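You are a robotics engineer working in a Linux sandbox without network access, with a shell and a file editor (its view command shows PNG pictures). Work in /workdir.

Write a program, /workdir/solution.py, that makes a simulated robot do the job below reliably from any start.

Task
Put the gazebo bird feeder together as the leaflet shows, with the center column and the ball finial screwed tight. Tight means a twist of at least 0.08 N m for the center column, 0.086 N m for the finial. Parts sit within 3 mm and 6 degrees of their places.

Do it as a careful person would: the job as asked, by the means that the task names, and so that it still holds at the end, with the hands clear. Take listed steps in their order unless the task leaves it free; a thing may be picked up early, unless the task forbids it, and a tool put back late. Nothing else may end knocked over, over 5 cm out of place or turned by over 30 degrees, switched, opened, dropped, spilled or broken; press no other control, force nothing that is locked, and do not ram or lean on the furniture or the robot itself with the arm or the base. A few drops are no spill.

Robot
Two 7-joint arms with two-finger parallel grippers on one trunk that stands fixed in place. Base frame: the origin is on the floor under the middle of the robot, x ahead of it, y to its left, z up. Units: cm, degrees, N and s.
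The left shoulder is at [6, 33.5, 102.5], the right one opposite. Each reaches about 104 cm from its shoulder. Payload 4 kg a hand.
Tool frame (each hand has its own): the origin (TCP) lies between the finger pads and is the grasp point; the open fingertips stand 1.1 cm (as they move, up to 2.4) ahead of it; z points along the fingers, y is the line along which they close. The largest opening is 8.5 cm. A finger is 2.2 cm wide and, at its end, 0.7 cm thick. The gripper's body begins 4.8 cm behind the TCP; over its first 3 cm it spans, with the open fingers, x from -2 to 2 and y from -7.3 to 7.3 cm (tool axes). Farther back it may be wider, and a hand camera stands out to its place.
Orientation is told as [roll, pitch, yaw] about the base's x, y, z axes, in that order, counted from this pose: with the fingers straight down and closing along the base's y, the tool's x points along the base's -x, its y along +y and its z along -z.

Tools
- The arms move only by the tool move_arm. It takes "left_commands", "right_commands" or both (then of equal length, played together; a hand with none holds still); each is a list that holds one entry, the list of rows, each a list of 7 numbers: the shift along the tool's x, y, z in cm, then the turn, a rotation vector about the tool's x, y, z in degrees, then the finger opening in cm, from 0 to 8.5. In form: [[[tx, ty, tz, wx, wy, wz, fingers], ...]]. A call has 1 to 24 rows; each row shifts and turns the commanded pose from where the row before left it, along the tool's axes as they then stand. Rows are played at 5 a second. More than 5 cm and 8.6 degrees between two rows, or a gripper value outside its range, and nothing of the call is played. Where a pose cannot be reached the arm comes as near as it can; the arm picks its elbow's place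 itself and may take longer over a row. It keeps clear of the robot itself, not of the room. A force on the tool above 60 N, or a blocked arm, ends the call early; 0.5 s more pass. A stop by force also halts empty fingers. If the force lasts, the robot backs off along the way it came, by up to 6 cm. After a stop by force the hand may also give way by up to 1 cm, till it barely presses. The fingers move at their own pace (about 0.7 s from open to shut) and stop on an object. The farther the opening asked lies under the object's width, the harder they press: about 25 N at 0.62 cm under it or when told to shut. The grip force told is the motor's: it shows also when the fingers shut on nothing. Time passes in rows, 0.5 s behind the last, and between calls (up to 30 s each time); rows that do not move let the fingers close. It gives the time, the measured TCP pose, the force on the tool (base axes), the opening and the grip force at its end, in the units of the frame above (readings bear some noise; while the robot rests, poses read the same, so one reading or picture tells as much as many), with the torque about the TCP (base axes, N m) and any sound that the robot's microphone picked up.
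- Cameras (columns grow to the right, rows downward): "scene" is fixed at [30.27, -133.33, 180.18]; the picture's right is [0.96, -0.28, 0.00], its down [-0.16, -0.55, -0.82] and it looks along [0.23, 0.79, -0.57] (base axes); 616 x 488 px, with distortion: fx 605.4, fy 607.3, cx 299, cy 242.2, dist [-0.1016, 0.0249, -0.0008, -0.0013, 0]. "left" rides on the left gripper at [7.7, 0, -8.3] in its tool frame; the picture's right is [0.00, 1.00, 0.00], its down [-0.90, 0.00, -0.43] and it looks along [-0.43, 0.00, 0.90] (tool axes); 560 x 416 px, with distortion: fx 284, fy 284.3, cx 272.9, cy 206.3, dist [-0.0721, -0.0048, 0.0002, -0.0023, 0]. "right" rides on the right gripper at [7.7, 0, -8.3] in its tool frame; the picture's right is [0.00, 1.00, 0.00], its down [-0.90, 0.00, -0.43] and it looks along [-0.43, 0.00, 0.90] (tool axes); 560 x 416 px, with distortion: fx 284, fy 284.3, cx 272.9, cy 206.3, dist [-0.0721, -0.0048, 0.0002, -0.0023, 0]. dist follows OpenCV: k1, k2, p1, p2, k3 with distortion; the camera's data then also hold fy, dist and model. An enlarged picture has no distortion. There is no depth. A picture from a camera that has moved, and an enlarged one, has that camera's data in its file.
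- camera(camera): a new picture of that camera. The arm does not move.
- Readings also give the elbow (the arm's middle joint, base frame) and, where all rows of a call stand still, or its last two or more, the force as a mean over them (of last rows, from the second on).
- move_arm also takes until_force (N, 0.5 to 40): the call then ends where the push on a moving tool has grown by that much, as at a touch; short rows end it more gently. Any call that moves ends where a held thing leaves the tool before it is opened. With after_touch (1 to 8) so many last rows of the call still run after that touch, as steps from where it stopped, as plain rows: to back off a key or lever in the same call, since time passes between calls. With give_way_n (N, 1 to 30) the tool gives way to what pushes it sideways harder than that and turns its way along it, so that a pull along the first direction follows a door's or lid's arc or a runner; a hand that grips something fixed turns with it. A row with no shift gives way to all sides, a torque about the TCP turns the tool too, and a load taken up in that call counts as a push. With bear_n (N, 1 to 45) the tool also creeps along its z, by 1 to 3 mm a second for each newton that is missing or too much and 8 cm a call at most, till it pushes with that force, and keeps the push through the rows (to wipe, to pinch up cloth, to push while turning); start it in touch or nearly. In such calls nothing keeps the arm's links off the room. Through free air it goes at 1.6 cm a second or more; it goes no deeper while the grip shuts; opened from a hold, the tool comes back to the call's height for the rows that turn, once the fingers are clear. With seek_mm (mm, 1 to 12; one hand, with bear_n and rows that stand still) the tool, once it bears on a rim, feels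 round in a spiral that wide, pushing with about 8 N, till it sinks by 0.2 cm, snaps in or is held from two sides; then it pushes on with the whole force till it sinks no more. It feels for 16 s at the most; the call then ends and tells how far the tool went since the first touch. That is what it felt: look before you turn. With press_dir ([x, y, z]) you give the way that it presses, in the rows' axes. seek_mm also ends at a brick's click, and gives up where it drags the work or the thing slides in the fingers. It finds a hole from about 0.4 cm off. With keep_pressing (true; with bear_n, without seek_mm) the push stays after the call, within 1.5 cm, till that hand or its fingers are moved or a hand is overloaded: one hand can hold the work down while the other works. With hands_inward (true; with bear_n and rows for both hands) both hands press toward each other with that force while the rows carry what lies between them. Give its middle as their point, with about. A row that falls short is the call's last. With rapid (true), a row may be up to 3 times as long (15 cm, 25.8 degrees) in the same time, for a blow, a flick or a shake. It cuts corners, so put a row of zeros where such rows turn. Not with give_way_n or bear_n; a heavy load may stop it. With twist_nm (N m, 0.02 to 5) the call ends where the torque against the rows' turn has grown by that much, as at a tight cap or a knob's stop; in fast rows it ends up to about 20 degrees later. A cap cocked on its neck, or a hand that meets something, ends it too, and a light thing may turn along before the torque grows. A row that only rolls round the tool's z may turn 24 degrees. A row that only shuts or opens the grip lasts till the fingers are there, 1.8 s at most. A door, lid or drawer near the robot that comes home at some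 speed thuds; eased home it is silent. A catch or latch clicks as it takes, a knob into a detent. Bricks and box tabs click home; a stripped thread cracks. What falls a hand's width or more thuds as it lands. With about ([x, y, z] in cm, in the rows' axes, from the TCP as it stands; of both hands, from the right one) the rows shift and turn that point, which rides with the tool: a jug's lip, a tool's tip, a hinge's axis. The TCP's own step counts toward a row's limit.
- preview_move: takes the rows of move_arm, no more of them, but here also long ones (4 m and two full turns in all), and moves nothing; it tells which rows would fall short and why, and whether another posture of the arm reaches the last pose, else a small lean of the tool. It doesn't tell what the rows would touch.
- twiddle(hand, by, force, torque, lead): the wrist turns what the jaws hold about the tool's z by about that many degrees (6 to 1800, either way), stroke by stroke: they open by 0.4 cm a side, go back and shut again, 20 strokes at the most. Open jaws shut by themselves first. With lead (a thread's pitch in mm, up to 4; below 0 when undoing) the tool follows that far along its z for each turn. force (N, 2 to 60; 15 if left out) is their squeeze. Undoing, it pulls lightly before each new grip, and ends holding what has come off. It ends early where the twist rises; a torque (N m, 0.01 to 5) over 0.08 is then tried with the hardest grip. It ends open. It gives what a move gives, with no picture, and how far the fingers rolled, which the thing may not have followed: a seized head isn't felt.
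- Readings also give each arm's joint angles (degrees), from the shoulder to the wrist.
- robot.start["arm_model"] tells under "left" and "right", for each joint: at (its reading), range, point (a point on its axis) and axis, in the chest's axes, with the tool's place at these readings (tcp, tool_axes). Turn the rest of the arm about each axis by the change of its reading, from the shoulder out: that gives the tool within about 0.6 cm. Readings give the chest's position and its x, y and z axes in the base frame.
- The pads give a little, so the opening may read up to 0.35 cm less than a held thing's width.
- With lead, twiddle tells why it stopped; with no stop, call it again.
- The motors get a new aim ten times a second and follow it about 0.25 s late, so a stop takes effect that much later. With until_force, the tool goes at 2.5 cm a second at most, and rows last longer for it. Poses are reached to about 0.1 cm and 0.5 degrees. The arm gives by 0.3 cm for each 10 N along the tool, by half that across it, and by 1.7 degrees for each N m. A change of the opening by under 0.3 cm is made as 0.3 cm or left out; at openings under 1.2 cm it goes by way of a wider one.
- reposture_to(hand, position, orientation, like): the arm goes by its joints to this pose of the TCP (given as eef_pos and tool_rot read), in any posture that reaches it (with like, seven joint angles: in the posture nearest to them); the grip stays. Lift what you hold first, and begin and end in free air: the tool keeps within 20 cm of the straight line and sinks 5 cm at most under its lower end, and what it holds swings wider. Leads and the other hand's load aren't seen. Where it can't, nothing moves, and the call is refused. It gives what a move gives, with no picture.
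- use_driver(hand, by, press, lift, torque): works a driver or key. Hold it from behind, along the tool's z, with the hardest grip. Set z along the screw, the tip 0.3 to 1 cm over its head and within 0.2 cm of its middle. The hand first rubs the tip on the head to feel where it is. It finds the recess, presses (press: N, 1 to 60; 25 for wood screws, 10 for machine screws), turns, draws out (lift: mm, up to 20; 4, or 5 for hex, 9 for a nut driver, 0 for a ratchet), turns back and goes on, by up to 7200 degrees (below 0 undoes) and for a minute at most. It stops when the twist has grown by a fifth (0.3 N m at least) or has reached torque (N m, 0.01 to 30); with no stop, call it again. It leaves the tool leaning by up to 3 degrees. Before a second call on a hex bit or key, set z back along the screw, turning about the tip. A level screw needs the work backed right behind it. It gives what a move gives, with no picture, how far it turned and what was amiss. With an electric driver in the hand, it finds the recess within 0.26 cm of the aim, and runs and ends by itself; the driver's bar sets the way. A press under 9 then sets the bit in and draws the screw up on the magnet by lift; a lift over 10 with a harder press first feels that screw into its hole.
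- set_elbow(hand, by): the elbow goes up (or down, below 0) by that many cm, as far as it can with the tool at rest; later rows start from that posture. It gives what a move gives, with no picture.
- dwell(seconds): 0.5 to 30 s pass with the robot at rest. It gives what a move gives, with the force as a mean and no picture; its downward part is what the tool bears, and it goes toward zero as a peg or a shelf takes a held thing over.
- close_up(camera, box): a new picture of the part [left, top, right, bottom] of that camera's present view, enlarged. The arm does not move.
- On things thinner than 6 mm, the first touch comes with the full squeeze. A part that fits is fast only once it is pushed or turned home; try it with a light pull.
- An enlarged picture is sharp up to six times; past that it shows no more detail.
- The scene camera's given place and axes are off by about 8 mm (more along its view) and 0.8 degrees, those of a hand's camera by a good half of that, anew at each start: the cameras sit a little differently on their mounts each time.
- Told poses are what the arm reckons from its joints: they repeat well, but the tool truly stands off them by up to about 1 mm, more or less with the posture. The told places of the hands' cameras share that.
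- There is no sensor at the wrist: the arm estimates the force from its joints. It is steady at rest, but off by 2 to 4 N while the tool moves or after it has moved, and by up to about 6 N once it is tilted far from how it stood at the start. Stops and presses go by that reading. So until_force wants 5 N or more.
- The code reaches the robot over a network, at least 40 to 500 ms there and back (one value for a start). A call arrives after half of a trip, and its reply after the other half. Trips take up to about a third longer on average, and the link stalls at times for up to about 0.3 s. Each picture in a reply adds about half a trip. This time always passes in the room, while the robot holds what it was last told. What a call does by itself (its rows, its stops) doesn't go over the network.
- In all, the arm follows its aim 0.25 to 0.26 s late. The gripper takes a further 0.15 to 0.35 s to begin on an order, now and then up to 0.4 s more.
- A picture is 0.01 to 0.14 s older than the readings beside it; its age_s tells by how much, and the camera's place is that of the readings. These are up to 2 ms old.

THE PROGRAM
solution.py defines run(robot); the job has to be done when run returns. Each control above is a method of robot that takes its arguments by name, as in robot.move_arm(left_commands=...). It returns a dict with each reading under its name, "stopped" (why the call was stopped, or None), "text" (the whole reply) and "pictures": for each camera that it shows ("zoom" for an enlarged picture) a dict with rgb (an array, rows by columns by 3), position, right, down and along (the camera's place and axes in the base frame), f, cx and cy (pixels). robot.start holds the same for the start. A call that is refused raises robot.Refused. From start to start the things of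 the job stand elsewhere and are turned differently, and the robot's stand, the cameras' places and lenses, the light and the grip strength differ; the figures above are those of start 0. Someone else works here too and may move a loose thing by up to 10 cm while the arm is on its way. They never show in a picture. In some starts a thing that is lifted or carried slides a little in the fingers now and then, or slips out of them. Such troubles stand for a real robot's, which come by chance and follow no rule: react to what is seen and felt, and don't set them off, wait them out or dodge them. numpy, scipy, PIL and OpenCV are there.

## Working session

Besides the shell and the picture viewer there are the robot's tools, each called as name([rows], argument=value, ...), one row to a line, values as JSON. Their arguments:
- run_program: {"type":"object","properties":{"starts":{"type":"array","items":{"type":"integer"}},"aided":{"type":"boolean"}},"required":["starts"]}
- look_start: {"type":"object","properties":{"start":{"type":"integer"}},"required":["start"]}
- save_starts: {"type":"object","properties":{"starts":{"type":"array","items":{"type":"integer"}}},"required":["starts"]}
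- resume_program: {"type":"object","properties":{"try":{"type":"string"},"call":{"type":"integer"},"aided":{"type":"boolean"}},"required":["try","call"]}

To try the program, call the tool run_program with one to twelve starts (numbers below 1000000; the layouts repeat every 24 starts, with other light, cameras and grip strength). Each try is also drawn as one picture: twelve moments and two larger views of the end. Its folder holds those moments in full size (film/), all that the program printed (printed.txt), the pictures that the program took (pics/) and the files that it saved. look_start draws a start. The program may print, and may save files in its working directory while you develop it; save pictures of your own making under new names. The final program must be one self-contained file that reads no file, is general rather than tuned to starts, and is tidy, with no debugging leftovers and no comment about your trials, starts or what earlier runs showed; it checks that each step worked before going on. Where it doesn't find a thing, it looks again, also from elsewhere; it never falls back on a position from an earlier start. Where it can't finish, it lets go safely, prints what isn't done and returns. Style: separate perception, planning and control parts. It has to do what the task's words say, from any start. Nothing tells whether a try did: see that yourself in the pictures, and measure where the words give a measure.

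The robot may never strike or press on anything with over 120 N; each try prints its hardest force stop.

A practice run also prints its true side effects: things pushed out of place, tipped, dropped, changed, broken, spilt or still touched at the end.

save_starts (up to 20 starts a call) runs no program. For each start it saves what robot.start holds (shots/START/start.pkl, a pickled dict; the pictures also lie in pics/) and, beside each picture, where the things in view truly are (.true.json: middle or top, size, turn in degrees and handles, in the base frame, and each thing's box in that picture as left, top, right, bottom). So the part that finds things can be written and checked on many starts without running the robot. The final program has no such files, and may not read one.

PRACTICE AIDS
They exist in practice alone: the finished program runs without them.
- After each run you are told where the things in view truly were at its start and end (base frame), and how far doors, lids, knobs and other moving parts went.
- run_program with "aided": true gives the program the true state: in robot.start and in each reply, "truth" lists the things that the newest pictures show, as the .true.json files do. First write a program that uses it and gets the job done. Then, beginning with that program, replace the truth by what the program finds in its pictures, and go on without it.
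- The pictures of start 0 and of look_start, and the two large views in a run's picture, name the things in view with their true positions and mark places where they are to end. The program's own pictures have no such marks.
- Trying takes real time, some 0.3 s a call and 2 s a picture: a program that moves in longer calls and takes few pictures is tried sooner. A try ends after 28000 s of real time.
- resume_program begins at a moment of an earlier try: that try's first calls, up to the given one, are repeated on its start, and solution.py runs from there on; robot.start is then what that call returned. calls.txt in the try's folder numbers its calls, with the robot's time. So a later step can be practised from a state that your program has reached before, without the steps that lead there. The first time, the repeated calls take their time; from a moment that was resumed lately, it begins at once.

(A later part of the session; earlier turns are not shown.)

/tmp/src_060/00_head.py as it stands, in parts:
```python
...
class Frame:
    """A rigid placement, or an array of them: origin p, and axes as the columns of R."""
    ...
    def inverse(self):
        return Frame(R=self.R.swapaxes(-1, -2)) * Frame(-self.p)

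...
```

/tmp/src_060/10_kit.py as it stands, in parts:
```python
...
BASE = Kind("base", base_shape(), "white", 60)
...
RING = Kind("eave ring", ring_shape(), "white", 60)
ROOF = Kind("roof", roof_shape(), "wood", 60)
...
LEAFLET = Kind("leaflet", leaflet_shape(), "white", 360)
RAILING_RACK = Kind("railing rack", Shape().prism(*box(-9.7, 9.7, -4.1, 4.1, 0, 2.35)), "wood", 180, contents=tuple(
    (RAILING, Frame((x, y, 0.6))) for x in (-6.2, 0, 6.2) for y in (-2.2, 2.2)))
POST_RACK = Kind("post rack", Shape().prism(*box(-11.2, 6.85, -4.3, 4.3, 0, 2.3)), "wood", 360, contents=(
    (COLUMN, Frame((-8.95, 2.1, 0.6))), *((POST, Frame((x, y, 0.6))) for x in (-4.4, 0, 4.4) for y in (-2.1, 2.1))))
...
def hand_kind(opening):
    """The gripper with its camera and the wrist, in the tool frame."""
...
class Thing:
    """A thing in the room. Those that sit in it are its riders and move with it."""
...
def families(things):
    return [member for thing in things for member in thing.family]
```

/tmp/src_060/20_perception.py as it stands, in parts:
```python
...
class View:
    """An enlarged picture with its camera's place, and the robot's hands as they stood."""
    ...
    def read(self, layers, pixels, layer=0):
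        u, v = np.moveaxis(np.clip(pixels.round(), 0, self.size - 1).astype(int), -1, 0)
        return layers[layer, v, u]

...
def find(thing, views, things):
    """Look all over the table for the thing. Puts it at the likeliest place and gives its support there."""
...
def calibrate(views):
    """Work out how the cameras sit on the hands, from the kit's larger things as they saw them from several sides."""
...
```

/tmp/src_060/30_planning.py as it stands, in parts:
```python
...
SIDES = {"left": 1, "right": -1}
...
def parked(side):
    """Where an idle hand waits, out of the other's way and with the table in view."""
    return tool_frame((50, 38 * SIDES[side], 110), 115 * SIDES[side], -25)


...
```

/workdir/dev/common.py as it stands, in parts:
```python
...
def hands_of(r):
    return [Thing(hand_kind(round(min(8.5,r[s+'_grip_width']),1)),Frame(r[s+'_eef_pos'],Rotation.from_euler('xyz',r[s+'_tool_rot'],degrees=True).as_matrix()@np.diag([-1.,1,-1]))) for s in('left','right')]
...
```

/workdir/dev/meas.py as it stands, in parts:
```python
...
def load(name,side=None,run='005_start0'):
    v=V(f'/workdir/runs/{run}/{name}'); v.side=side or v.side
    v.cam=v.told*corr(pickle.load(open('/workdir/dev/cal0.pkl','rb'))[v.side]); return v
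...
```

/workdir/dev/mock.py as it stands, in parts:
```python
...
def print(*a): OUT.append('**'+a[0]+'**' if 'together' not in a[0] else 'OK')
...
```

```bash
cd /workdir; cat dev/t_219.py; cat src/30_planning.py | sed -n 1,140p; cat dev/st.py; cat dev/tail.py
```

```text
exec(open('/workdir/dev/common.py').read())
import json
RUN='/workdir/runs/057_start219'
st=pickle.load(open('/workdir/shots/219/start.pkl','rb'))
def cam(p):
    u,_,vt=np.linalg.svd(np.array([p['right'],p['down'],p['along']]).T); return Frame(p['position'],u@vt)
H0=dict(zip(SIDES,hands_of(st)))
MOUNT={s:H0[s].frame.inverse()*cam(st['pictures'][s]) for s in SIDES}
def pic(n):
    p=json.load(open(f'{RUN}/pics/{n:03d}_zoom.json')); p['rgb']=np.array(Image.open(f'{RUN}/pics/{n:03d}_zoom.png').convert('RGB')); return p
def tool(n,s): return cam(pic(n))*MOUNT[s].inverse()
if __name__=='__main__' and len(sys.argv)==1:
    mounts={s:np.zeros(6) for s in SIDES}; views=[]
    for n,s in zip((26,29,32,40,43,46),['left']*3+['right']*3):
        o='right' if s=='left' else 'left'
        views.append(View(pic(n),s,mounts,[Thing(hand_kind(8.5),tool(n,s)),Thing(hand_kind(8.5),parked(o))]))
    calibrate(views); print(mounts)
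    world=[]
    for k in (BASE,RING,ROOF,RAILING_RACK,POST_RACK,LEAFLET):
        t=Thing(k,Frame()); print(k.name,find(t,views,families(world)),t.frame.p,t.frame.yaw); world.append(t)
    pickle.dump((mounts,[(t.kind.name,np.array(t.frame.p),np.array(t.frame.R),[(r.kind.name,np.array(r.frame.p),np.array(r.frame.R),[]) for r in t.riders]) for t in world]),open('/tmp/w219.pkl','wb'))
    for n in (889,900,904,910,950,977,999,1023,1084):
        t=tool(n,'left'); print(n,t.p,t.z)
# ======================================================================================================
# Planning: which arm takes a part how, where the base should stand, and by which way a hand travels
# ======================================================================================================

SIDES = {"left": 1, "right": -1}
UPPER_ARM, FOREARM, WRIST_TO_TCP = 42.08, 31.43, 30.95
SHOULDER_LEAN, ELBOW_SWIVEL = 1, 2
CAMERA_ON_TOOL = Frame((7.7, 0, -8.3), np.array([(0, 1, 0), (-0.903, 0, -0.43), (-0.43, 0, 0.903)]).T)
STAND_OFF = Frame(UP * -7.0)
LIFT = 3.5
TRAVEL_CLEARANCE = 2.0
ARM_THICKNESS = 13.0
SLENDER = (COLUMN, RAILING, POST)


@dataclass
class Grasp:
    """The tool's placement on a part, the part's width there, and the opening to come and go with."""
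    tool: Frame
    width: float
    opening: float
    cost: float


def pinches(point, azimuth, tilts, width, play, below=9.0, beyond=9.0, stance=Frame(), risk=0.0):
    """Grasps about a point of a part in that stance, with the fingertips at most that far below and beyond it."""
    grasps = []
    for tilt, flip in itertools.product(tilts, (0, 180)):
        cos, sin, _ = np.maximum(abs(heading(tilt)), 1e-6)
        overlap = min(1.85, (below - 1.1 * sin) / cos, (beyond - 1.1 * cos) / sin)
        tool = tool_frame(point, azimuth, tilt) * Frame.upright(UP * (overlap - fingertip(width)), flip)
        grasps.append(Grasp(stance.inverse() * tool, width, round(width + play, 1), risk + tilt / 100 + flip / 600))
    return grasps


def crosswise(heights, azimuth, width, play, beyond, stance=Frame()):
    """Grasps across a part on its side, at these distances from its foot."""
    return [grasp for z in heights
            for grasp in pinches(UP * z, azimuth, range(60, 121, 15), width, play, beyond=beyond, stance=stance)]


def on_ring(azimuth, tilt):
    """Grasps on a side of the ring, as far back from its middle as leaves the inner finger clear of the next side."""
    back = min(1.1, 1.7 - 1.2 * np.tan(np.radians(tilt)))
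    return pinches((0, 6.235, 0.9) - back * heading(azimuth), azimuth, [tilt], 2.77, 1.1, below=0.7)


ANY_TILT, REACHING_TILTS = range(0, 76, 15), (15, 30, 37, 45, 52, 60)
GRASPS = {
    BASE: [grasp for way in (0, 180) for grasp in pinches((0, 5.45, 2.0), way, (0, 15, 30, 37, 43), 5.6, 1.2, 0.6)],
    COLUMN: pinches((0, 0, 17.4), 0, ANY_TILT, 1.6, 1.6),
    TUBE: pinches((0, 0, 8.0), 0, (45, 55, 65, 75, 90), 5.6, 2.0),
    RAILING: pinches((-1.25, 0, 4.6), 0, (33, 40, 47), 0.9, 0.7, below=1.5),
    POST: pinches((0, 0, 8.6), 0, ANY_TILT, 1.6, 1.4),
    RING: [grasp for way in (0, 180) for tilt in REACHING_TILTS for grasp in on_ring(way, tilt)],
    ROOF: pinches((0, 0, 8.7), 0, (0, *REACHING_TILTS), 3.81, 1.6, below=1.15),
    FINIAL: pinches((0, 0, 3.1), 0, ANY_TILT, 3.2, 1.6, below=1.9),
}
RESCUE_GRASPS = {
    COLUMN: crosswise((3, 6, 9, 12, 15, 17.4), 0, 1.6, 1.2, 0.6),
    TUBE: crosswise((2, 4.8, 7.6), 0, 5.6, 1.4, 1.5)
    + pinches((0, 0, 4.8), 0, range(45, 136, 15), 5.6, 1.2, beyond=0.7, risk=2),
    RAILING: crosswise((1.1, 2.7, 4.3), 90, 4.6, 0.9, 0.3)
    + crosswise((1.1, 2.3, 3.5), 90, 5.4, 0.9, 0.3, RAILING_ON_END)
    + pinches((0, 0, 4.6), 0, (0, 20), 0.9, 1.0, below=1.0)
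    + [grasp for stance, top in ((RAILING_ON_END, 3.8), (Frame(UP * 5.4, FINGERS_DOWN), 4.6)) for way in (0, 180)
       for grasp in pinches(UP * top - 1.2 * heading(way), way, (0, 25, 50, 75), 0.9, 1.0, 1.2, 1.2, stance)],
    POST: crosswise((1, 3.5, 6, 8.4), 0, 1.6, 1.1, 0.6) + pinches((0, 0, 1), 0, (135, 160, 180), 1.6, 1.2),
    FINIAL: pinches((0, 0, 3.1), 0, range(30, 136, 15), 3.2, 1.4, beyond=1.35)
    + pinches((0, 0, 3.1), 0, (75, 90, 105), 3.2, 1.4, beyond=0.8, risk=2)
    + pinches((0, 0, 0.3), 0, (145, 155), 3.6, 1.4, beyond=1.45, risk=3)
    + pinches((0, -2.35, 1.8), 0, (0, 7.5), 4.7, 1.2, below=0.75, stance=lying(1.8), risk=2),
}


@dataclass
class Step:
    """A part's seat in the base's frame.

    The part comes straight down from entry and first meets its mate at engage. If it has a thread, it comes to
    rest that much too high, about so many turns take it down, and it is tight at that twist, in N m.
    """
    kind: Kind
    seat: Frame
    entry: float
    engage: float
    thread: float = 0.0
    turns: float = 0.0
    twist: float = 0.0


STEPS = [Step(COLUMN, Frame(UP * FLOOR), 3.5, 1.2, thread=0.5, turns=3.5, twist=0.08),
         Step(TUBE, Frame(UP * FLOOR), 22.5, 1.4),
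         *(Step(RAILING, seat, 6.5, 1.4) for seat in RAILING_SEATS),
         *(Step(POST, seat, 7.2, 1.4) for seat in POST_SEATS),
         Step(RING, Frame(UP * (FLOOR + 9.6)), 13.1, 1.2),
         Step(ROOF, Frame(UP * (FLOOR + 10.2)), 12.5, 0.9),
         Step(FINIAL, Frame(UP * (FLOOR + 19.5)), 3.4, 1.3, thread=0.6, turns=6.5, twist=0.086)]


def shoulder(side):
    return np.array([6.0, 33.0 * SIDES[side], 102.5])


def corner_angle(a, b, opposite):
    """The angle between the sides a and b of a triangle."""
    return arccos((a ** 2 + b ** 2 - opposite ** 2) / (2 * a * b))


def posture(side, tools):
    """The joint angles that reach the tool placements with the elbow up, and how far the wrist is from the shoulder."""
    wrist = tools.p - WRIST_TO_TCP * tools.z - shoulder(side)
    stretch, swing = length(wrist), bearing(wrist)
    rise = arccos(wrist[..., 2] / stretch) - corner_angle(UPPER_ARM, stretch, FOREARM)
    bend = 180 - corner_angle(UPPER_ARM, FOREARM, stretch)
    pitch, hinge = heading(rise + bend), heading(swing + 90)
    forearm = heading(swing) * pitch[..., 1:2] + UP * pitch[..., :1]
    hand = np.stack([np.cross(hinge, forearm), hinge, forearm], -2) @ tools.R
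    sign = SIDES[side]
    return np.stack([-sign * swing, rise, 0 * rise, bend, sign * bearing(hand[..., 2]), arccos(hand[..., 2, 2]),
                     -sign * bearing(hand[..., 2, :])], -1), stretch


def reached_by(side, joints):
    """The tool placements at these joint angles."""
    frame = Frame(shoulder(side))
    twists, bends = (SIDES[side] * joints[..., ::2] * (-1, 1, 1, 1)).T, joints[..., 1::2].T
    for twist, bend, link in zip(twists, bends, (UPPER_ARM, FOREARM, WRIST_TO_TCP)):
        frame = frame * spin(twist) * Frame(R=turn(along(Y_AXIS, bend))) * Frame(UP * link)
    return frame * spin(twists[3] + 180)


def limbs(side, tools, elbows=None):
    """Points along the arm's middle line, and its camera. Unless told otherwise, the elbow is up."""
    if elbows is None:
        joints = posture(side, tools)[0]
        swing, lean = heading(-SIDES[side] * joints[..., 0]), heading(joints[..., SHOULDER_LEAN])
        elbows = shoulder(side) + UPPER_ARM * (swing * lean[..., 1:2] + UP * lean[..., :1])
    chain = [shoulder(side), elbows, tools.p - WRIST_TO_TCP * tools.z, tools.p, (tools * CAMERA_ON_TOOL).p]
    return np.concatenate([np.linspace(a, b, 7, axis=-2) for a, b in zip(chain, chain[1:])], -2)
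# st.py state.pkl extra.py : dev build with a saved job state
import sys,subprocess,pickle
open('/tmp/extra_full.py','w').write('STATE=pickle.loads(%r)\n'%open(sys.argv[1],'rb').read()+(open(sys.argv[2]).read() if len(sys.argv)>2 else 'def RESUME(job):\n    restore(job,STATE); job.assemble()\n'))
subprocess.run(['/workdir/mk.sh','dev','/tmp/extra_full.py'])


# ---- dev hooks ----
import pickle, time, traceback
np.set_printoptions(precision=2,suppress=True,linewidth=220)
LOG=open('log.txt','w'); DEV={'n':0,'truth':[],'t0':time.time(),'views':[]}
TRUE={'base':'feeder base','eave ring':'eave ring','roof':'shingle roof','seed tube':'seed tube','post':'gazebo post','railing':'gazebo railing'}
def log(*a): print(*a,file=LOG); LOG.flush()
def ang(f):
    a,r,p=Rotation.from_matrix(f.R@FINGERS_DOWN).as_euler('ZXY',degrees=True); return f'{a:.0f}/{-p:.1f}/{r:.1f}'
def err(t):
    c=[x for x in DEV['truth'] if x['name']==TRUE.get(t.kind.name)]
    if not c: return ''
    m=t.frame.p+t.frame.z*t.kind.shape.corners[:,2].max()/2
    x=min(c,key=lambda x:length(np.array(x['centre'])-m)); return f"ERR {m-x['centre']} yaw {wrap(t.frame.yaw-x['yaw'],t.kind.period) if t.kind.period else 0:.1f} truetilt {x['tilt']}"
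def desc(t): return f'{t.kind.name} {t.frame.p} yaw {t.frame.yaw:.1f} lean {np.degrees(t.frame.z[:2]).round(1)}'
def pack(t): return (t.kind.name,np.array(t.frame.p),np.array(t.frame.R),[pack(r) for r in t.riders])
_call=Rig.call
def call(self,control,**k):
    r=_call(self,control,**k); DEV['n']+=1
    side=k.get('hand') or k.get('camera') or ('left' if 'left_commands' in k else 'right')
    if control=='close_up':
        if r.get('truth'):
            names={t['name'] for t in r['truth']}; DEV['truth']=(DEV['truth'] if DEV.get('last')=='close_up' else [])+r['truth']
        p=dict(r['pictures']['zoom']); p['rgb']=cv2.imencode('.png',p['rgb'])[1]
        pickle.dump(dict(pic=p,side=side,reading={a:b for a,b in self.reading.items() if a.startswith(('left_','right_'))},mounts=dict(self.mounts),truth=r.get('truth'),world=[pack(t) for t in DEV['job'].loose]),open('v%04d.pkl'%DEV['n'],'wb'))
        log(DEV['n'],'   look',side[0],r['pictures']['zoom']['f'])
    else:
        a=self.arms[side]; extra=[x[:60] for x in r if not x.startswith(('left_','right_','chest')) and x not in('text','truth','pictures','time','stopped') and 'joints allow' not in x and not x.startswith('stopped')]; extra=[(x,str(r.get(x))[:80]) for x in extra]
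        rows=k.get(side+'_commands')
        log(DEV['n'],'  ',side[0],f'{len(rows[0])}r' if rows else control,a.tool.p,ang(a.tool),'F',a.reading('contact_force').round(0),'Tz',a.reading('wrist_torque')[2],'g',a.width,round(float(a.reading('grip_force'))),'q',a.reading('joint angles').round().astype(int),'t',r.get('time'),(r['stopped'] or '')[:110].replace('the force on the tool changed by as much as was asked','FORCE').split('; the comm')[0],extra or '')
    DEV['last']=control
    return r
Rig.call=call
_track=track
def track(guesses,views,things):
    before=[g[0].thing.frame for g in guesses]; out=_track(guesses,views,things)
    for g,b in zip(guesses,before):
        t=g[0].thing; log('  track',desc(t),'moved',t.frame.p-b.p,turn_of(t.frame.R@b.R.T).round(1),'sup',[('%.2f/%d'%support(t.family,[v],things)) for v in views],err(t))
    return out
def traced(cls,name):
    f=getattr(cls,name)
    def g(self,*a,**k):
        txt=[]
        for x in a:
            if isinstance(x,Transfer): txt.append(f'{x.side} {desc(x.part)} pick {ang(x.pick)} place {x.place.p} {ang(x.place)} cost {x.cost:.1f}')
            if isinstance(x,Step): txt.append(x.kind.name)
            if isinstance(x,Thing): txt.append(desc(x))
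        if name=='fit_part': txt.append(self.step.kind.name)
        log('#',name,*txt,'| call',DEV['n'],'real %.0f'%(time.time()-DEV['t0']))
        if name in('fit_part','screw','make_room','recover'):
            pickle.dump(dict(world=[pack(t) for t in self.loose],missing=[pack(t) for t in self.missing],part=next((i for i,t in enumerate(families(self.loose+self.missing)) if t is self.part),None),origin=self.origin is not None and (np.array(self.origin.p),np.array(self.origin.R)),setbacks=self.setbacks,arms={s:(a.opening,a.load is not None,next(((k.name,i) for k,gs in GRASPS.items() for i,x in enumerate(gs) if x is a.grasp),None)) for s,a in self.arms.items()},mounts=self.arms['left'].rig.mounts,steps=[next(i for i,s in enumerate(STEPS) if s is x) for x in self.steps]),open('s%04d.pkl'%DEV['n'],'wb'))
        out=f(self,*a,**k)
        if name=='inspect': o=self.seat.inverse()*self.part.frame; log('  INSPECT',self.part.kind.name,o.p.round(3).tolist(),turn_of(o.R).round(1))
        return out
    setattr(cls,name,g)
for n in ('survey','make_room','approach','rake','insert','screw','fit_part','set_aside','put_down','recover','take_stock','inspect'):
    if hasattr(Job,n): traced(Job,n)
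_mi=Mishap.__init__
def mi(self,*a):
    _mi(self,*a); log('!!! MISHAP',*a,'| call',DEV['n']); k=('m',len(DEV['job'].steps)); DEV[k]=DEV.get(k,0)+1
    if DEV[k]>6: raise RuntimeError('dev abort')
_seated=Job.seated
def seated(self,part):
    out=_seated(self,part)
    if any(a.load is part for a in self.arms.values()): o=self.seat.inverse()*self.part.frame; log('  TRY',self.part.kind.name,o.p,wrap(o.yaw,60).round(1),np.degrees(o.z[:2]).round(1),out)
    return out
Job.seated=seated
Mishap.__init__=mi
def restore(job,state):
    K={k.name:k for k in (BASE,COLUMN,TUBE,RAILING,POST,RING,ROOF,FINIAL,RAILING_RACK,POST_RACK,LEAFLET)}
    def un(x):
        t=Thing(K[x[0]],Frame(x[1],x[2])); t.riders=[un(r) for r in x[3]]; return t
    job.loose=[un(x) for x in state['world']]; job.arms['left'].rig.mounts.update(state['mounts']); job.steps=[STEPS[i] for i in state['steps']]
    job.missing=[un(x) for x in state['missing']]; every=families(job.loose+job.missing); job.base=next(t for t in every if t.kind is BASE)
    job.part=None if state['part'] is None else every[state['part']]; job.origin=Frame(*state['origin']) if state['origin'] else None; job.setbacks=state['setbacks']
    job.strays={t for t in job.loose if t is job.part}; job.fitted=dict(zip(job.base.riders,STEPS))
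    for s,(o,l,g) in state['arms'].items():
        a=job.arms[s]; a.opening=o; a.load=job.part if l else None; a.grasp=g and GRASPS[K[g[0]]][g[1]]
_find=find
def find(thing,views,things):
    out=_find(thing,views,things); log('  find',desc(thing),out,err(thing)); return out
_ff=find_fallen
def find_fallen(thing,*a):
    DEV['quiet']=1; out=_ff(thing,*a); DEV['quiet']=0; log('  fallen',desc(thing),'tilt %.0f sup %.2f'%(arccos(thing.frame.z[2]),out),err(thing),'| call',DEV['n']); return out
_confirm=confirm
def confirm(thing,views,things):
    out=_confirm(thing,views,things); DEV.get('quiet') or log('  confirm',desc(thing),'%.2f/%d'%out,err(thing)); return out
RESUME=None
def run(robot):
    job=DEV['job']=Job(robot)
    try:
        if RESUME: RESUME(job)
        else: job.run()
    except Exception:
        log(traceback.format_exc()); print(traceback.format_exc()[-400:])
    log('end real %.0f'%(time.time()-DEV['t0']))
```

```bash
cd /workdir; ls shots | tr '\n' ' '; cat > dev/t_253.py <<'E'
exec(open('/workdir/dev/common.py').read())
import json
RUN=os.environ.get('RUN','/workdir/runs/062_start253')
def cam(p):
    u,_,vt=np.linalg.svd(np.array([p['right'],p['down'],p['along']]).T); return Frame(p['position'],u@vt)
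def pic(n):
    p=json.load(open(f'{RUN}/pics/{n:03d}_zoom.json')); p['rgb']=np.array(Image.open(f'{RUN}/pics/{n:03d}_zoom.png').convert('RGB')); return p
print(sorted(os.listdir(RUN+'/pics'))[:20])
print(json.load(open(RUN+'/pics/606_zoom.json')))
E
python3 dev/t_253.py; sed -n 140,420p src/30_planning.py
```

```text
0 1 10 11 2 219 3 4 5 6 7 8 9 ['000_left.json', '000_left.png', '000_right.json', '000_right.png', '000_scene.json', '000_scene.png', '026_zoom.json', '026_zoom.png', '029_zoom.json', '029_zoom.png', '032_zoom.json', '032_zoom.png', '040_zoom.json', '040_zoom.png', '043_zoom.json', '043_zoom.png', '046_zoom.json', '046_zoom.png', '057_zoom.json', '057_zoom.png']
{'position': [66.78, 2.98, 99.66], 'right': [-0.4074, -0.9133, 0.0021], 'down': [-0.8243, 0.3687, 0.4296], 'along': [-0.3931, 0.1733, -0.903], 'f': 282.9, 'cx': 127.6, 'cy': 266.2, 'age_s': 0.095}
    return np.concatenate([np.linspace(a, b, 7, axis=-2) for a, b in zip(chain, chain[1:])], -2)


def arm_gap(side, tools, other_limbs):
    """For each tool placement, the room between this arm and the other."""
    return length(limbs(side, tools)[..., None, :] - other_limbs).min((-1, -2)) - ARM_THICKNESS


def penalty(value, easy, limit):
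    """Nothing up to easy, then growing to 3 at the limit, and infinite past it."""
    share = np.maximum((value - easy) / (limit - easy), 0)
    return np.where(share > 1, np.inf, 3 * share ** 2)


def strain(side, tools):
    """How awkward the tool placements are for that arm: near full stretch, a straight wrist or a joint's end."""
    joints, stretch = posture(side, tools)
    twist, bend, roll = np.moveaxis(abs(joints[..., 4:]), -1, 0)
    return (penalty(stretch, 62, 71.8) + penalty(stretch, 40, 30) + penalty(twist, 80, 145)
            + penalty(bend, 45, 18) + penalty(bend, 100, 114) + penalty(roll, 110, 162))


def skins(things):
    return np.vstack([thing.skin for thing in things] + [np.zeros((0, 3))])


def near(points, centre, radius):
    return points[length(points - centre) < radius]


def clearance(shape, frames, points, enough=3.0):
    """For each placement of the shape, its distance from the nearest of the points."""
    low, high = shape.corners.min(0) - enough, shape.corners.max(0) + enough
    gaps = np.full(len(frames), enough)
    for i, frame in enumerate(frames):
        local = frame.into(points)
        local = local[((local > low) & (local < high)).all(1)]
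        if len(local):
            gaps[i] = min(enough, shape.distance(local).min())
    return gaps


def astray(part):
    """Whether the part lies or leans, or stands on the bare table though it came in a rack."""
    return part.frame.z[2] < 0.95 or part.kind in SLENDER and headroom(part.kind.shape, part.frame) < 0.3


class Holds:
    """The grasps that suit these parts of one kind, and their tool placements for each turn that leaves it alike."""

    def __init__(self, *parts):
        kind = parts[0].kind
        self.grasps = GRASPS[kind] + (RESCUE_GRASPS.get(kind, []) if any(map(astray, parts)) else [])
        turns = spin(np.arange(0, 360, kind.period or 15))
        self.tools = turns[None] * Frame.join([grasp.tool for grasp in self.grasps])[:, None]


def reach_cost(side, tools, rise):
    """How awkward it is to come to each tool placement and rise from it, with the other hand parked."""
    wrist_across = -SIDES[side] * (tools.p - WRIST_TO_TCP * tools.z)[..., 1]
    return (np.maximum.reduce([strain(side, t) for t in (tools, tools * STAND_OFF, tools.shifted(UP * rise))])
            + penalty(wrist_across, 14, 28))


def crowding(grasp, tools, rise, points):
    """How near the hand comes to the points as it closes in on each placement and rises from it."""
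    open_hand, shut_hand = hand_kind(grasp.opening).shape, hand_kind(round(grasp.width, 1)).shape
    gaps = np.where(headroom(shut_hand, tools) > 0.1, 3.0, 0.0)
    stations = [(open_hand, tools * Frame(STAND_OFF.p * share)) for share in (0, 0.3, 0.6, 1)]
    stations += [(shut_hand, tools.shifted(UP * height)) for height in np.arange(rise, 0, -3)]
    for shape, frames in stations:
        clear = gaps > 0.15
        gaps[clear] = np.minimum(gaps[clear], clearance(shape, frames[clear], points, 1.5))
    return penalty(gaps, 1.5, 0.15)


def hold_costs(holds, frame, rise, points):
    """What it costs to take or leave a part that is placed so: by arm, grasp and turn."""
    tools = frame * holds.tools
    costs = np.array([reach_cost(side, tools, rise) for side in SIDES]) + penalty(abs(tools.R[..., 2, 1]), 0.1, 0.9)
    for g, grasp in enumerate(holds.grasps):
        reached = np.isfinite(costs[:, g]).any(0)
        if reached.any():
            costs[:, g, reached] += crowding(grasp, tools[g][reached], rise, points) + grasp.cost / 2
    return costs


def pick_costs(part, things, rise=LIFT, holds=None):
    frame = grounded(part.kind.shape, part.frame)
    return hold_costs(holds or Holds(part), frame, rise, skins(t for t in things if t is not part))


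def at_hand(part, things):
    return np.isfinite(pick_costs(part, things)).any()


@dataclass
class Transfer:
    side: str
    part: Thing
    grasp: Grasp
    pick: Frame
    place: Frame
    goal: Frame
    cost: float


def plan_transfer(parts, goals, rise, things):
    """The best way to bring one of the parts to the first goal that leaves handy parts for the other goals, or None."""
    holds, points, plans = Holds(*parts), skins(t for t in things if [t] != parts), []
    picking = [(part, part.frame * holds.tools, pick_costs(part, things, holds=holds)) for part in parts]
    for goal in goals:
        places, place_costs = goal * holds.tools, hold_costs(holds, goal, rise, points)
        for part, picks, costs in picking:
            turning = arccos((np.einsum("gaij,gbij->gab", picks.R, places.R) - 1) / 2)
            costs = costs[..., None] + place_costs[:, :, None] + turning / 200
            s, g, a, b = best = np.unravel_index(costs.argmin(), costs.shape)
            plans.append(Transfer(list(SIDES)[s], part, holds.grasps[g], picks[g, a], places[g, b], goal, costs[best]))
    costs = np.reshape([plan.cost for plan in plans], (len(goals), -1))
    plan = plans[linear_sum_assignment(np.minimum(costs, [[100]] + [[15]] * len(goals[1:])) ** 2)[1][0]]
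    return plan if np.isfinite(plan.cost) else None


def plan_step(steps, site, things, parts):
    """The transfer for the first of the steps, with the base at that site, or None."""
    goals = [site * step.seat for step in steps if step.kind is steps[0].kind]
    return plan_transfer(parts, goals, steps[0].entry, things)


def plan_place(side, tool, part, grasp, goal, rise, things):
    """The tool placement that sets a part, as it now sits in the hand, on the goal, or None."""
    relative, period = (goal.inverse() * part.frame).R, part.kind.period
    yaw = bearing(np.array([relative[0, 0] + relative[1, 1], relative[1, 0] - relative[0, 1]]))
    turns = wrap(np.arange(0, 360, period or 15))
    tools = goal * spin(turns + (round(yaw / period) * period if period else yaw)) * (part.frame.inverse() * tool)
    points, hand, nearest = skins(t for t in things if t is not part), hand_kind(grasp.opening).shape, tools[0]
    poised = length((nearest.p - tool.p)[:2]) < 4 and length(turn_of(nearest.R @ tool.R.T)) < 25
    clear = clearance(hand, nearest[None], points)[0] > -0.15 and headroom(hand, nearest) > -0.5
    if poised and clear and posture(side, nearest)[1] < 72.3:
        return nearest
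    costs = reach_cost(side, tools, rise) + crowding(grasp, tools, rise, points) + abs(turns) / 200
    return tools[costs.argmin()] if np.isfinite(costs.min()) else None


def free_places(part, things):
    """For one roomy spot on the table after another, the ways in which the part could rest there."""
    points = skins(t for t in things if t is not part)
    aside = abs(WORK_AREA[:, 1] - np.mean([t.frame.p[1] for t in things if t.kind.contents] or 0))
    inside = np.minimum(WORK_AREA[:, 0] - points[:, 0].min() - 2, TABLE_BESIDE_RACKS - aside)
    spots, inside = WORK_AREA[inside > 0], inside[inside > 0]
    far = np.min([length((spots - shoulder(side))[:, :2]) for side in SIDES], 0)
    room = length((spots[:, None] - points[::4])[..., :2]).min(1)
    options = []
    for rest in part.kind.rests:
        ways = spin(rest_yaws(part.kind, rest, 45)) * centred(part.kind, rest)
        size = max(length(ways[0].out(part.kind.shape.skin)[:, :2]).max(), 3)
        merits = np.minimum(room, size + 8) - 0.03 * length(spots - part.frame.p) - 0.5 * np.maximum(far - 66, 0)
        options.append((ways, np.where(inside > size, merits, -np.inf)))
    for _ in range(7):
        frames = Frame.join([ways.shifted(spots[merits.argmax()]) for ways, merits in options])
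        yield frames[clearance(part.kind.shape, frames, points) > 2]
        for _, merits in options:
            merits[length(spots - spots[merits.argmax()]) < 9] = -np.inf


def unsteadiness(kind, frame):
    """Nothing for a slender part that lies flat, and for any other that stands upright."""
    return 0 if frame.R[2, 1 if kind in SLENDER else 2] > 0.9 else 3


def plan_aside(part, goal, rise, things, later, limit=np.inf, stages=2):
    """A transfer of the part to a free spot from which it can go to the goal among the later things, or None.

    Going on from there has to cost less than the limit. Where one stopover does not do, this leads to the first of two.
    """
    plans, onward = [], []
    for frames in free_places(part, things + later) if at_hand(part, things) else ():
        seconds = (plan_transfer([Thing(part.kind, frame)], [goal], rise, later) for frame in frames)
        for second in (second for second in seconds if second and second.cost < limit):
            onward.append(second)
            first = plan_transfer([part], [second.part.frame], LIFT, things)
            if first:
                first.cost += second.cost + unsteadiness(part.kind, first.goal)
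                plans.append(first)
        if any(plan.cost < 5 + 4 * astray(part) for plan in plans):
            break
    if plans or stages == 1:
        return min(plans, key=lambda plan: plan.cost, default=None)
    stopovers = [second.part.frame for second in sorted(onward, key=lambda plan: plan.cost)[:4]]
    return next(filter(None, (plan_aside(part, frame, LIFT, things, later, stages=1) for frame in stopovers)), None)


def plan_put_down(side, tool, part, grasp, things):
    """A free place on the table for the part as it sits in the hand, or None."""
    places = itertools.chain.from_iterable(free_places(part, things))
    return next((frame for frame in sorted(places, key=lambda frame: unsteadiness(part.kind, frame))
                 if plan_place(side, tool, part, grasp, frame, LIFT, things) is not None), None)


def hooks(part, way):
    """Grasps, in the outer frame, that put the shut fingertips just behind a part that is to go that way."""
    hand, skin = hand_kind(0).shape, part.skin
    for azimuth, tilt, depth in itertools.product(range(0, 360, 30), (0, 20, 40, 55), (1.2, 2.2)):
        tool = tool_frame(part.middle, way + azimuth, tilt) * Frame(UP * -fingertip(0))
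        tool = tool.shifted(UP * (max(np.ptp(skin[:, 2]) - depth, 0.3) - headroom(hand, tool)))
        tools = tool.shifted(along(-heading(way), np.arange(0, 13, 0.2)))
        hook = next((t for t in tools if hand.distance(t.into(skin)).min() > 0.3), tool)
        yield Grasp(hook, 0, 0, 4 / depth + tilt / 30)


def taking_cost(part, things):
    """What it costs to take the part; much more where it lies within reach but hemmed in."""
    return min(pick_costs(part, things).min(), pick_costs(part, []).min() + 12)


def plan_rake(part, things):
    """How shut fingers can slide or roll a part that no hand can take to where it is handier, or None."""
    others, shape, plans = [t for t in things if t is not part], part.kind.shape, []
    points = skins(others)
    room = min(clearance(shape, part.frame[None], points)[0] - 0.2, 0.3)
    for way in bearing(part.frame.z) + np.arange(0, 360, 90):
        goals = part.frame.shifted(along(heading(way), np.arange(2.5, 21, 2)))
        goals = goals[np.minimum.accumulate((clearance(shape, goals, points) > room) & (inland(shape, goals) > 6))]
        costs = [taking_cost(Thing(part.kind, goal), others) + 0.2 * i for i, goal in enumerate(goals)]
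        for hook, side in itertools.product(hooks(part, way), SIDES) if np.isfinite(costs).any() else ():
            goal = goals[int(np.argmin(costs))]
            tools = hook.tool.shifted(along(goal.p - part.frame.p, np.linspace(0, 1, 5)))
            cost = min(costs) + hook.cost + reach_cost(side, tools, 0).max()
            if np.isfinite(cost):
                cost += crowding(hook, tools, 0, points).max() + crowding(hook, tools[:1], 0, part.skin)[0]
                plans.append(Transfer(side, part, hook, tools[0], tools[-1], goal, cost))
    return min((plan for plan in plans if np.isfinite(plan.cost)), key=lambda plan: plan.cost, default=None)


def best_stroke(costs):
    """Of costs by turn, 15 degrees apart: the cost, first turn and sweep of the best run of turns to screw through.

    A quarter turn is best: what crept along the pads in one stroke is brought back to the middle by the next grip.
    """
    worst, runs = costs, []
    for count in range(1, 7):
        worst = np.maximum(worst, np.roll(costs, count, -1))
        runs.append(worst + 30 / count - 5)
    runs = np.stack(runs, -1).reshape(costs.shape[:-1] + (-1,))
    first, count = np.divmod(runs.argmin(-1), 6)
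    return runs.min(-1), first, 15.0 * (count + 1)


def plan_strokes(part, things):
    """The arm, grasp, first tool placement and clockwise sweep to screw the upright part down with, or None."""
    holds, points = Holds(part), skins(t for t in things if t is not part)
    costs, first, sweep = best_stroke(hold_costs(holds, Frame(part.frame.p), 0, points))
    s, g = best = np.unravel_index(costs.argmin(), costs.shape)
    if np.isfinite(costs[best]):
        return list(SIDES)[s], holds.grasps[g], holds.tools[g, first[best]], sweep[best]
    return None


def site_costs(sites, base, steps, things):
    """For each place of the base, how awkward the steps would be there."""
    total, built, waiting = np.zeros(len(sites)), list(base.family), [t for t in things if t not in base.family]
    for step in steps:
        fitted = Thing(step.kind, base.frame * step.seat)
        holds, points = Holds(fitted), skins(built)
        tools = step.seat * holds.tools
        snug = np.array([crowding(grasp, base.frame * t, step.entry, points) for grasp, t in zip(holds.grasps, tools)])
        fixed = np.array([snug, snug])
        if step.kind is not FINIAL:
            part = next(t for t in waiting if t.kind is step.kind)
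            waiting.remove(part)
            fixed += 0 if astray(part) else pick_costs(part, waiting).min(2, keepdims=True)
        best = np.full(len(sites), 12.0)
        for side, costs in zip(SIDES, fixed):
            fair = costs < fixed.min() + 4
            if fair.any():
                reaching = reach_cost(side, sites[:, None] * tools[fair], step.entry)
                best = np.minimum(best, (reaching + costs[fair]).min(1))
        total += best ** 2
        if step.turns:
            strokes = [best_stroke(reach_cost(side, sites[:, None, None] * tools, 0))[0].min(1) for side in SIDES]
            total += 3 * np.minimum(np.min(strokes, 0), 12) ** 2
```

save_starts(starts=[253])

```text
shots/253: start.pkl, pics/000_scene.true.json, pics/000_right.true.json, pics/000_left.true.json
```

```bash
cd /workdir; cat > dev/t_253.py <<'E'
exec(open('/workdir/dev/common.py').read())
import json
RUN='/workdir/runs/062_start253'
st=pickle.load(open('/workdir/shots/253/start.pkl','rb'))
def cam(p):
    u,_,vt=np.linalg.svd(np.array([p['right'],p['down'],p['along']]).T); return Frame(p['position'],u@vt)
H0=dict(zip(SIDES,hands_of(st)))
MOUNT={s:H0[s].frame.inverse()*cam(st['pictures'][s]) for s in SIDES}
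def pic(n):
    p=json.load(open(f'{RUN}/pics/{n:03d}_zoom.json')); p['rgb']=np.array(Image.open(f'{RUN}/pics/{n:03d}_zoom.png').convert('RGB')); return p
def tool(n,s): return cam(pic(n))*MOUNT[s].inverse()
def packt(t): return (t.kind.name,np.array(t.frame.p),np.array(t.frame.R),[packt(r) for r in t.riders])
if __name__=='__main__' and len(sys.argv)==1:
    mounts={s:np.zeros(6) for s in SIDES}; views=[]
    for n,s in zip((26,29,32,40,43,46),['left']*3+['right']*3):
        o='right' if s=='left' else 'left'
        views.append(View(pic(n),s,mounts,[Thing(hand_kind(8.5),tool(n,s)),Thing(hand_kind(8.5),parked(o))]))
    calibrate(views); print(mounts)
    world=[]
    for k in (BASE,RING,ROOF,RAILING_RACK,POST_RACK,LEAFLET):
        t=Thing(k,Frame()); print(k.name,find(t,views,families(world)),t.frame.p,t.frame.yaw); world.append(t)
    pickle.dump((mounts,[packt(t) for t in world]),open('/tmp/w253.pkl','wb'))
    pics=sorted(int(f.split('_')[0]) for f in os.listdir(RUN+'/pics') if f.endswith('zoom.png'))
    for n in pics:
        if 330<n<690: print(n,cam(pic(n)).p, 'L',tool(n,'left').p,tool(n,'left').z)
E
python3 dev/t_253.py
```

```text
{'left': array([ 0.66, -0.44,  0.07, -0.32,  0.16, -0.64]), 'right': array([-0.63, -0.1 , -0.3 , -0.07,  0.18,  0.61])}
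base 0.863743676222597 [70.24  3.75 73.92] 6.799496145491463
eave ring 0.9073446327683616 [ 96.19 -26.69  73.99] -0.29115313214420074
roof 0.7308411214953271 [77.99 28.24 73.87] 35.398928132779936
railing rack 0.6127023661270237 [ 55.71 -21.6   74.01] -81.2158663670903
post rack 0.7278797996661102 [58.25 26.48 73.99] -86.31128036237686
leaflet 0.9852631578947368 [95.39 14.31 74.09] -10.563336347760528
334 [65.36  9.42 96.78] L [65.59  8.65 85.48] [ 0.26 -0.68 -0.68]
335 [ 45.57 -47.61 114.27] L [ 50.   -38.07 110.07] [ 0.18  0.38 -0.91]
345 [ 57.41 -46.15  84.96] L [ 55.63 -34.96  84.93] [-0.12  0.72 -0.69]
364 [49.98  7.79 87.  ] L [61.17  6.05 87.09] [ 0.73 -0.11 -0.68]
365 [ 45.65  47.5  114.18] L [ 50.06  37.95 109.99] [ 0.17 -0.39 -0.91]
368 [50.13  7.39 82.66] L [61.32  5.66 82.78] [ 0.73 -0.12 -0.68]
369 [ 45.64  47.5  114.18] L [ 50.05  37.94 109.99] [ 0.17 -0.39 -0.91]
376 [45.05  8.16 85.51] L [56.24  6.43 85.51] [ 0.72 -0.11 -0.68]
377 [ 45.64  47.5  114.19] L [ 50.05  37.95 110.  ] [ 0.17 -0.39 -0.91]
391 [49.86  2.76 84.91] L [51.58 -8.44 84.99] [ 0.11 -0.73 -0.68]
409 [49.09 -7.4  87.14] L [56.2   1.42 87.15] [ 0.46  0.57 -0.68]
410 [ 45.64 -47.48 114.21] L [ 50.01 -37.92 110.  ] [ 0.17  0.39 -0.91]
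413 [48.97 -7.24 82.68] L [56.12  1.54 82.65] [ 0.46  0.56 -0.69]
414 [ 45.63 -47.49 114.21] L [ 50.   -37.93 110.  ] [ 0.17  0.39 -0.91]
420 [ 45.67 -11.2   85.4 ] L [52.82 -2.41 85.39] [ 0.46  0.57 -0.68]
421 [ 45.63 -47.48 114.21] L [ 50.   -37.92 110.  ] [ 0.17  0.39 -0.91]
434 [ 55.99 -39.17  87.01] L [ 54.37 -28.04  85.63] [-0.09  0.63 -0.77]
442 [ 61.28 -15.41  88.4 ] L [57.26 -4.91 87.  ] [-0.23  0.6  -0.77]
443 [ 45.51  47.46 114.25] L [ 49.96  37.94 110.03] [ 0.18 -0.38 -0.91]
446 [ 61.42 -15.5   84.14] L [57.37 -5.   82.85] [-0.24  0.6  -0.76]
447 [ 45.51  47.46 114.25] L [ 49.95  37.94 110.03] [ 0.18 -0.38 -0.91]
453 [ 63.08 -19.59  88.62] L [58.95 -9.1  87.53] [-0.24  0.61 -0.75]
454 [ 45.51  47.46 114.25] L [ 49.95  37.94 110.03] [ 0.18 -0.38 -0.91]
458 [ 61.   -45.13  86.96] L [ 59.43 -33.99  85.62] [-0.09  0.64 -0.77]
475 [48.25 -4.88 88.68] L [59.35 -6.65 87.29] [ 0.63 -0.1  -0.77]
476 [ 45.51  47.46 114.25] L [ 49.96  37.94 110.03] [ 0.18 -0.38 -0.91]
479 [48.3  -4.95 84.2 ] L [59.42 -6.68 82.92] [ 0.64 -0.1  -0.76]
480 [ 45.51  47.45 114.25] L [ 49.95  37.93 110.03] [ 0.18 -0.38 -0.91]
487 [43.91 -4.15 87.29] L [55.02 -5.89 85.95] [ 0.64 -0.1  -0.77]
488 [ 45.51  47.45 114.25] L [ 49.96  37.93 110.03] [ 0.18 -0.38 -0.91]
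496 [ 59.34 -32.78  86.97] L [ 57.77 -21.65  85.54] [-0.09  0.63 -0.77]
505 [ 58.94 -15.23  88.64] L [65.99 -6.47 87.26] [ 0.4   0.5  -0.77]
507 [ 45.51  47.45 114.25] L [ 49.96  37.93 110.03] [ 0.18 -0.38 -0.91]
510 [ 58.82 -15.11  84.33] L [65.86 -6.36 82.86] [ 0.4   0.49 -0.77]
511 [ 45.51  47.46 114.25] L [ 49.95  37.94 110.03] [ 0.18 -0.38 -0.91]
518 [ 56.07 -18.52  87.27] L [63.13 -9.76 85.93] [ 0.4   0.5  -0.77]
519 [ 67.18  27.2  109.62] L [ 67.27  17.14 104.41] [ 0.01 -0.33 -0.94]
531 [56.7  16.19 99.74] L [56.67 16.57 88.42] [-0.04  0.71 -0.71]
542 [ 69.3   -2.72 102.47] L [69.42 -2.4  91.15] [ 0.12  0.7  -0.71]
543 [ 45.51  47.43 114.3 ] L [ 49.99  37.92 110.08] [ 0.18 -0.38 -0.91]
546 [69.43 -2.89 97.49] L [69.53 -2.48 86.17] [ 0.12  0.7  -0.7 ]
547 [ 45.51  47.44 114.3 ] L [ 49.99  37.93 110.08] [ 0.18 -0.38 -0.91]
553 [ 68.81  -7.53 100.46] L [68.84 -7.23 89.14] [ 0.11  0.69 -0.71]
554 [ 45.5   47.44 114.3 ] L [ 49.98  37.93 110.08] [ 0.18 -0.38 -0.91]
565 [ 58.38  28.81 100.38] L [54.9  24.76 90.39] [ 0.17  0.19 -0.97]
577 [ 70.     0.66 101.41] L [66.8   4.89 91.4 ] [ 0.15 -0.21 -0.96]
578 [ 45.48 -47.42 114.2 ] L [ 49.95 -37.91 109.96] [ 0.18  0.38 -0.91]
582 [70.01  0.87 96.4 ] L [66.81  5.09 86.39] [ 0.15 -0.21 -0.96]
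583 [ 66.9  -38.48  94.26] L [ 66.85 -27.17  94.81] [-0.    0.76 -0.65]
589 [ 68.79   2.42 100.82] L [65.71  6.69 90.79] [ 0.16 -0.21 -0.96]
590 [ 66.89 -38.5   94.25] L [ 66.84 -27.19  94.8 ] [-0.    0.76 -0.65]
597 [62.64 27.28 98.9 ] L [55.66 30.66 90.64] [-0. -0. -1.]
606 [66.78  2.98 99.66] L [59.69  6.09 91.39] [-0. -0. -1.]
607 [ 45.59 -47.58 114.27] L [ 49.96 -38.03 110.04] [ 0.17  0.38 -0.91]
610 [66.88  2.95 94.6 ] L [59.79  6.06 86.33] [-0. -0. -1.]
611 [ 45.59 -47.58 114.28] L [ 49.96 -38.03 110.05] [ 0.17  0.38 -0.91]
617 [66.93  3.   99.56] L [59.82  6.04 91.28] [-0.   -0.01 -1.  ]
618 [ 45.59 -47.58 114.28] L [ 49.96 -38.03 110.05] [ 0.17  0.38 -0.91]
621 [64.61 20.34 98.92] L [60.25 26.7  90.63] [-0.01 -0.01 -1.  ]
631 [59.9  -5.77 99.58] L [55.27  0.46 91.33] [-0.01 -0.   -1.  ]
632 [ 45.6  -47.58 114.27] L [ 49.97 -38.03 110.04] [ 0.17  0.38 -0.91]
635 [59.96 -5.79 94.68] L [55.41  0.38 86.34] [ 0.01 -0.01 -1.  ]
636 [ 45.59 -47.58 114.28] L [ 49.96 -38.03 110.05] [ 0.17  0.38 -0.91]
642 [60.06 -5.65 99.26] L [55.45  0.5  90.94] [-0.   -0.01 -1.  ]
643 [ 45.59 -47.58 114.28] L [ 49.96 -38.03 110.05] [ 0.17  0.38 -0.91]
649 [ 61.45  34.   100.45] L [59.09 29.21 90.46] [ 0.12  0.23 -0.97]
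661 [ 62.72  -4.45 101.43] L [57.78 -6.42 91.43] [ 0.25  0.08 -0.97]
662 [ 45.6  -47.58 114.27] L [ 49.97 -38.03 110.04] [ 0.17  0.38 -0.91]
665 [62.75 -4.44 96.32] L [57.74 -6.43 86.36] [ 0.24  0.08 -0.97]
666 [ 45.59 -47.59 114.27] L [ 49.96 -38.04 110.04] [ 0.17  0.38 -0.91]
671 [62.61 -4.28 96.25] L [57.66 -6.41 86.29] [ 0.25  0.07 -0.97]
672 [ 45.59 -47.58 114.28] L [ 49.96 -38.03 110.05] [ 0.17  0.38 -0.91]
677 [62.64 -4.21 96.35] L [57.64 -6.1  86.36] [ 0.24  0.09 -0.97]
678 [ 45.59 -47.58 114.28] L [ 49.96 -38.03 110.05] [ 0.17  0.38 -0.91]
683 [62.44 -3.83 96.3 ] L [57.45 -5.77 86.32] [ 0.24  0.09 -0.97]
684 [ 45.59 -47.58 114.28] L [ 49.96 -38.03 110.05] [ 0.17  0.38 -0.91]
689 [61.92 -3.71 96.31] L [57.03 -5.79 86.31] [ 0.25  0.07 -0.96]
```

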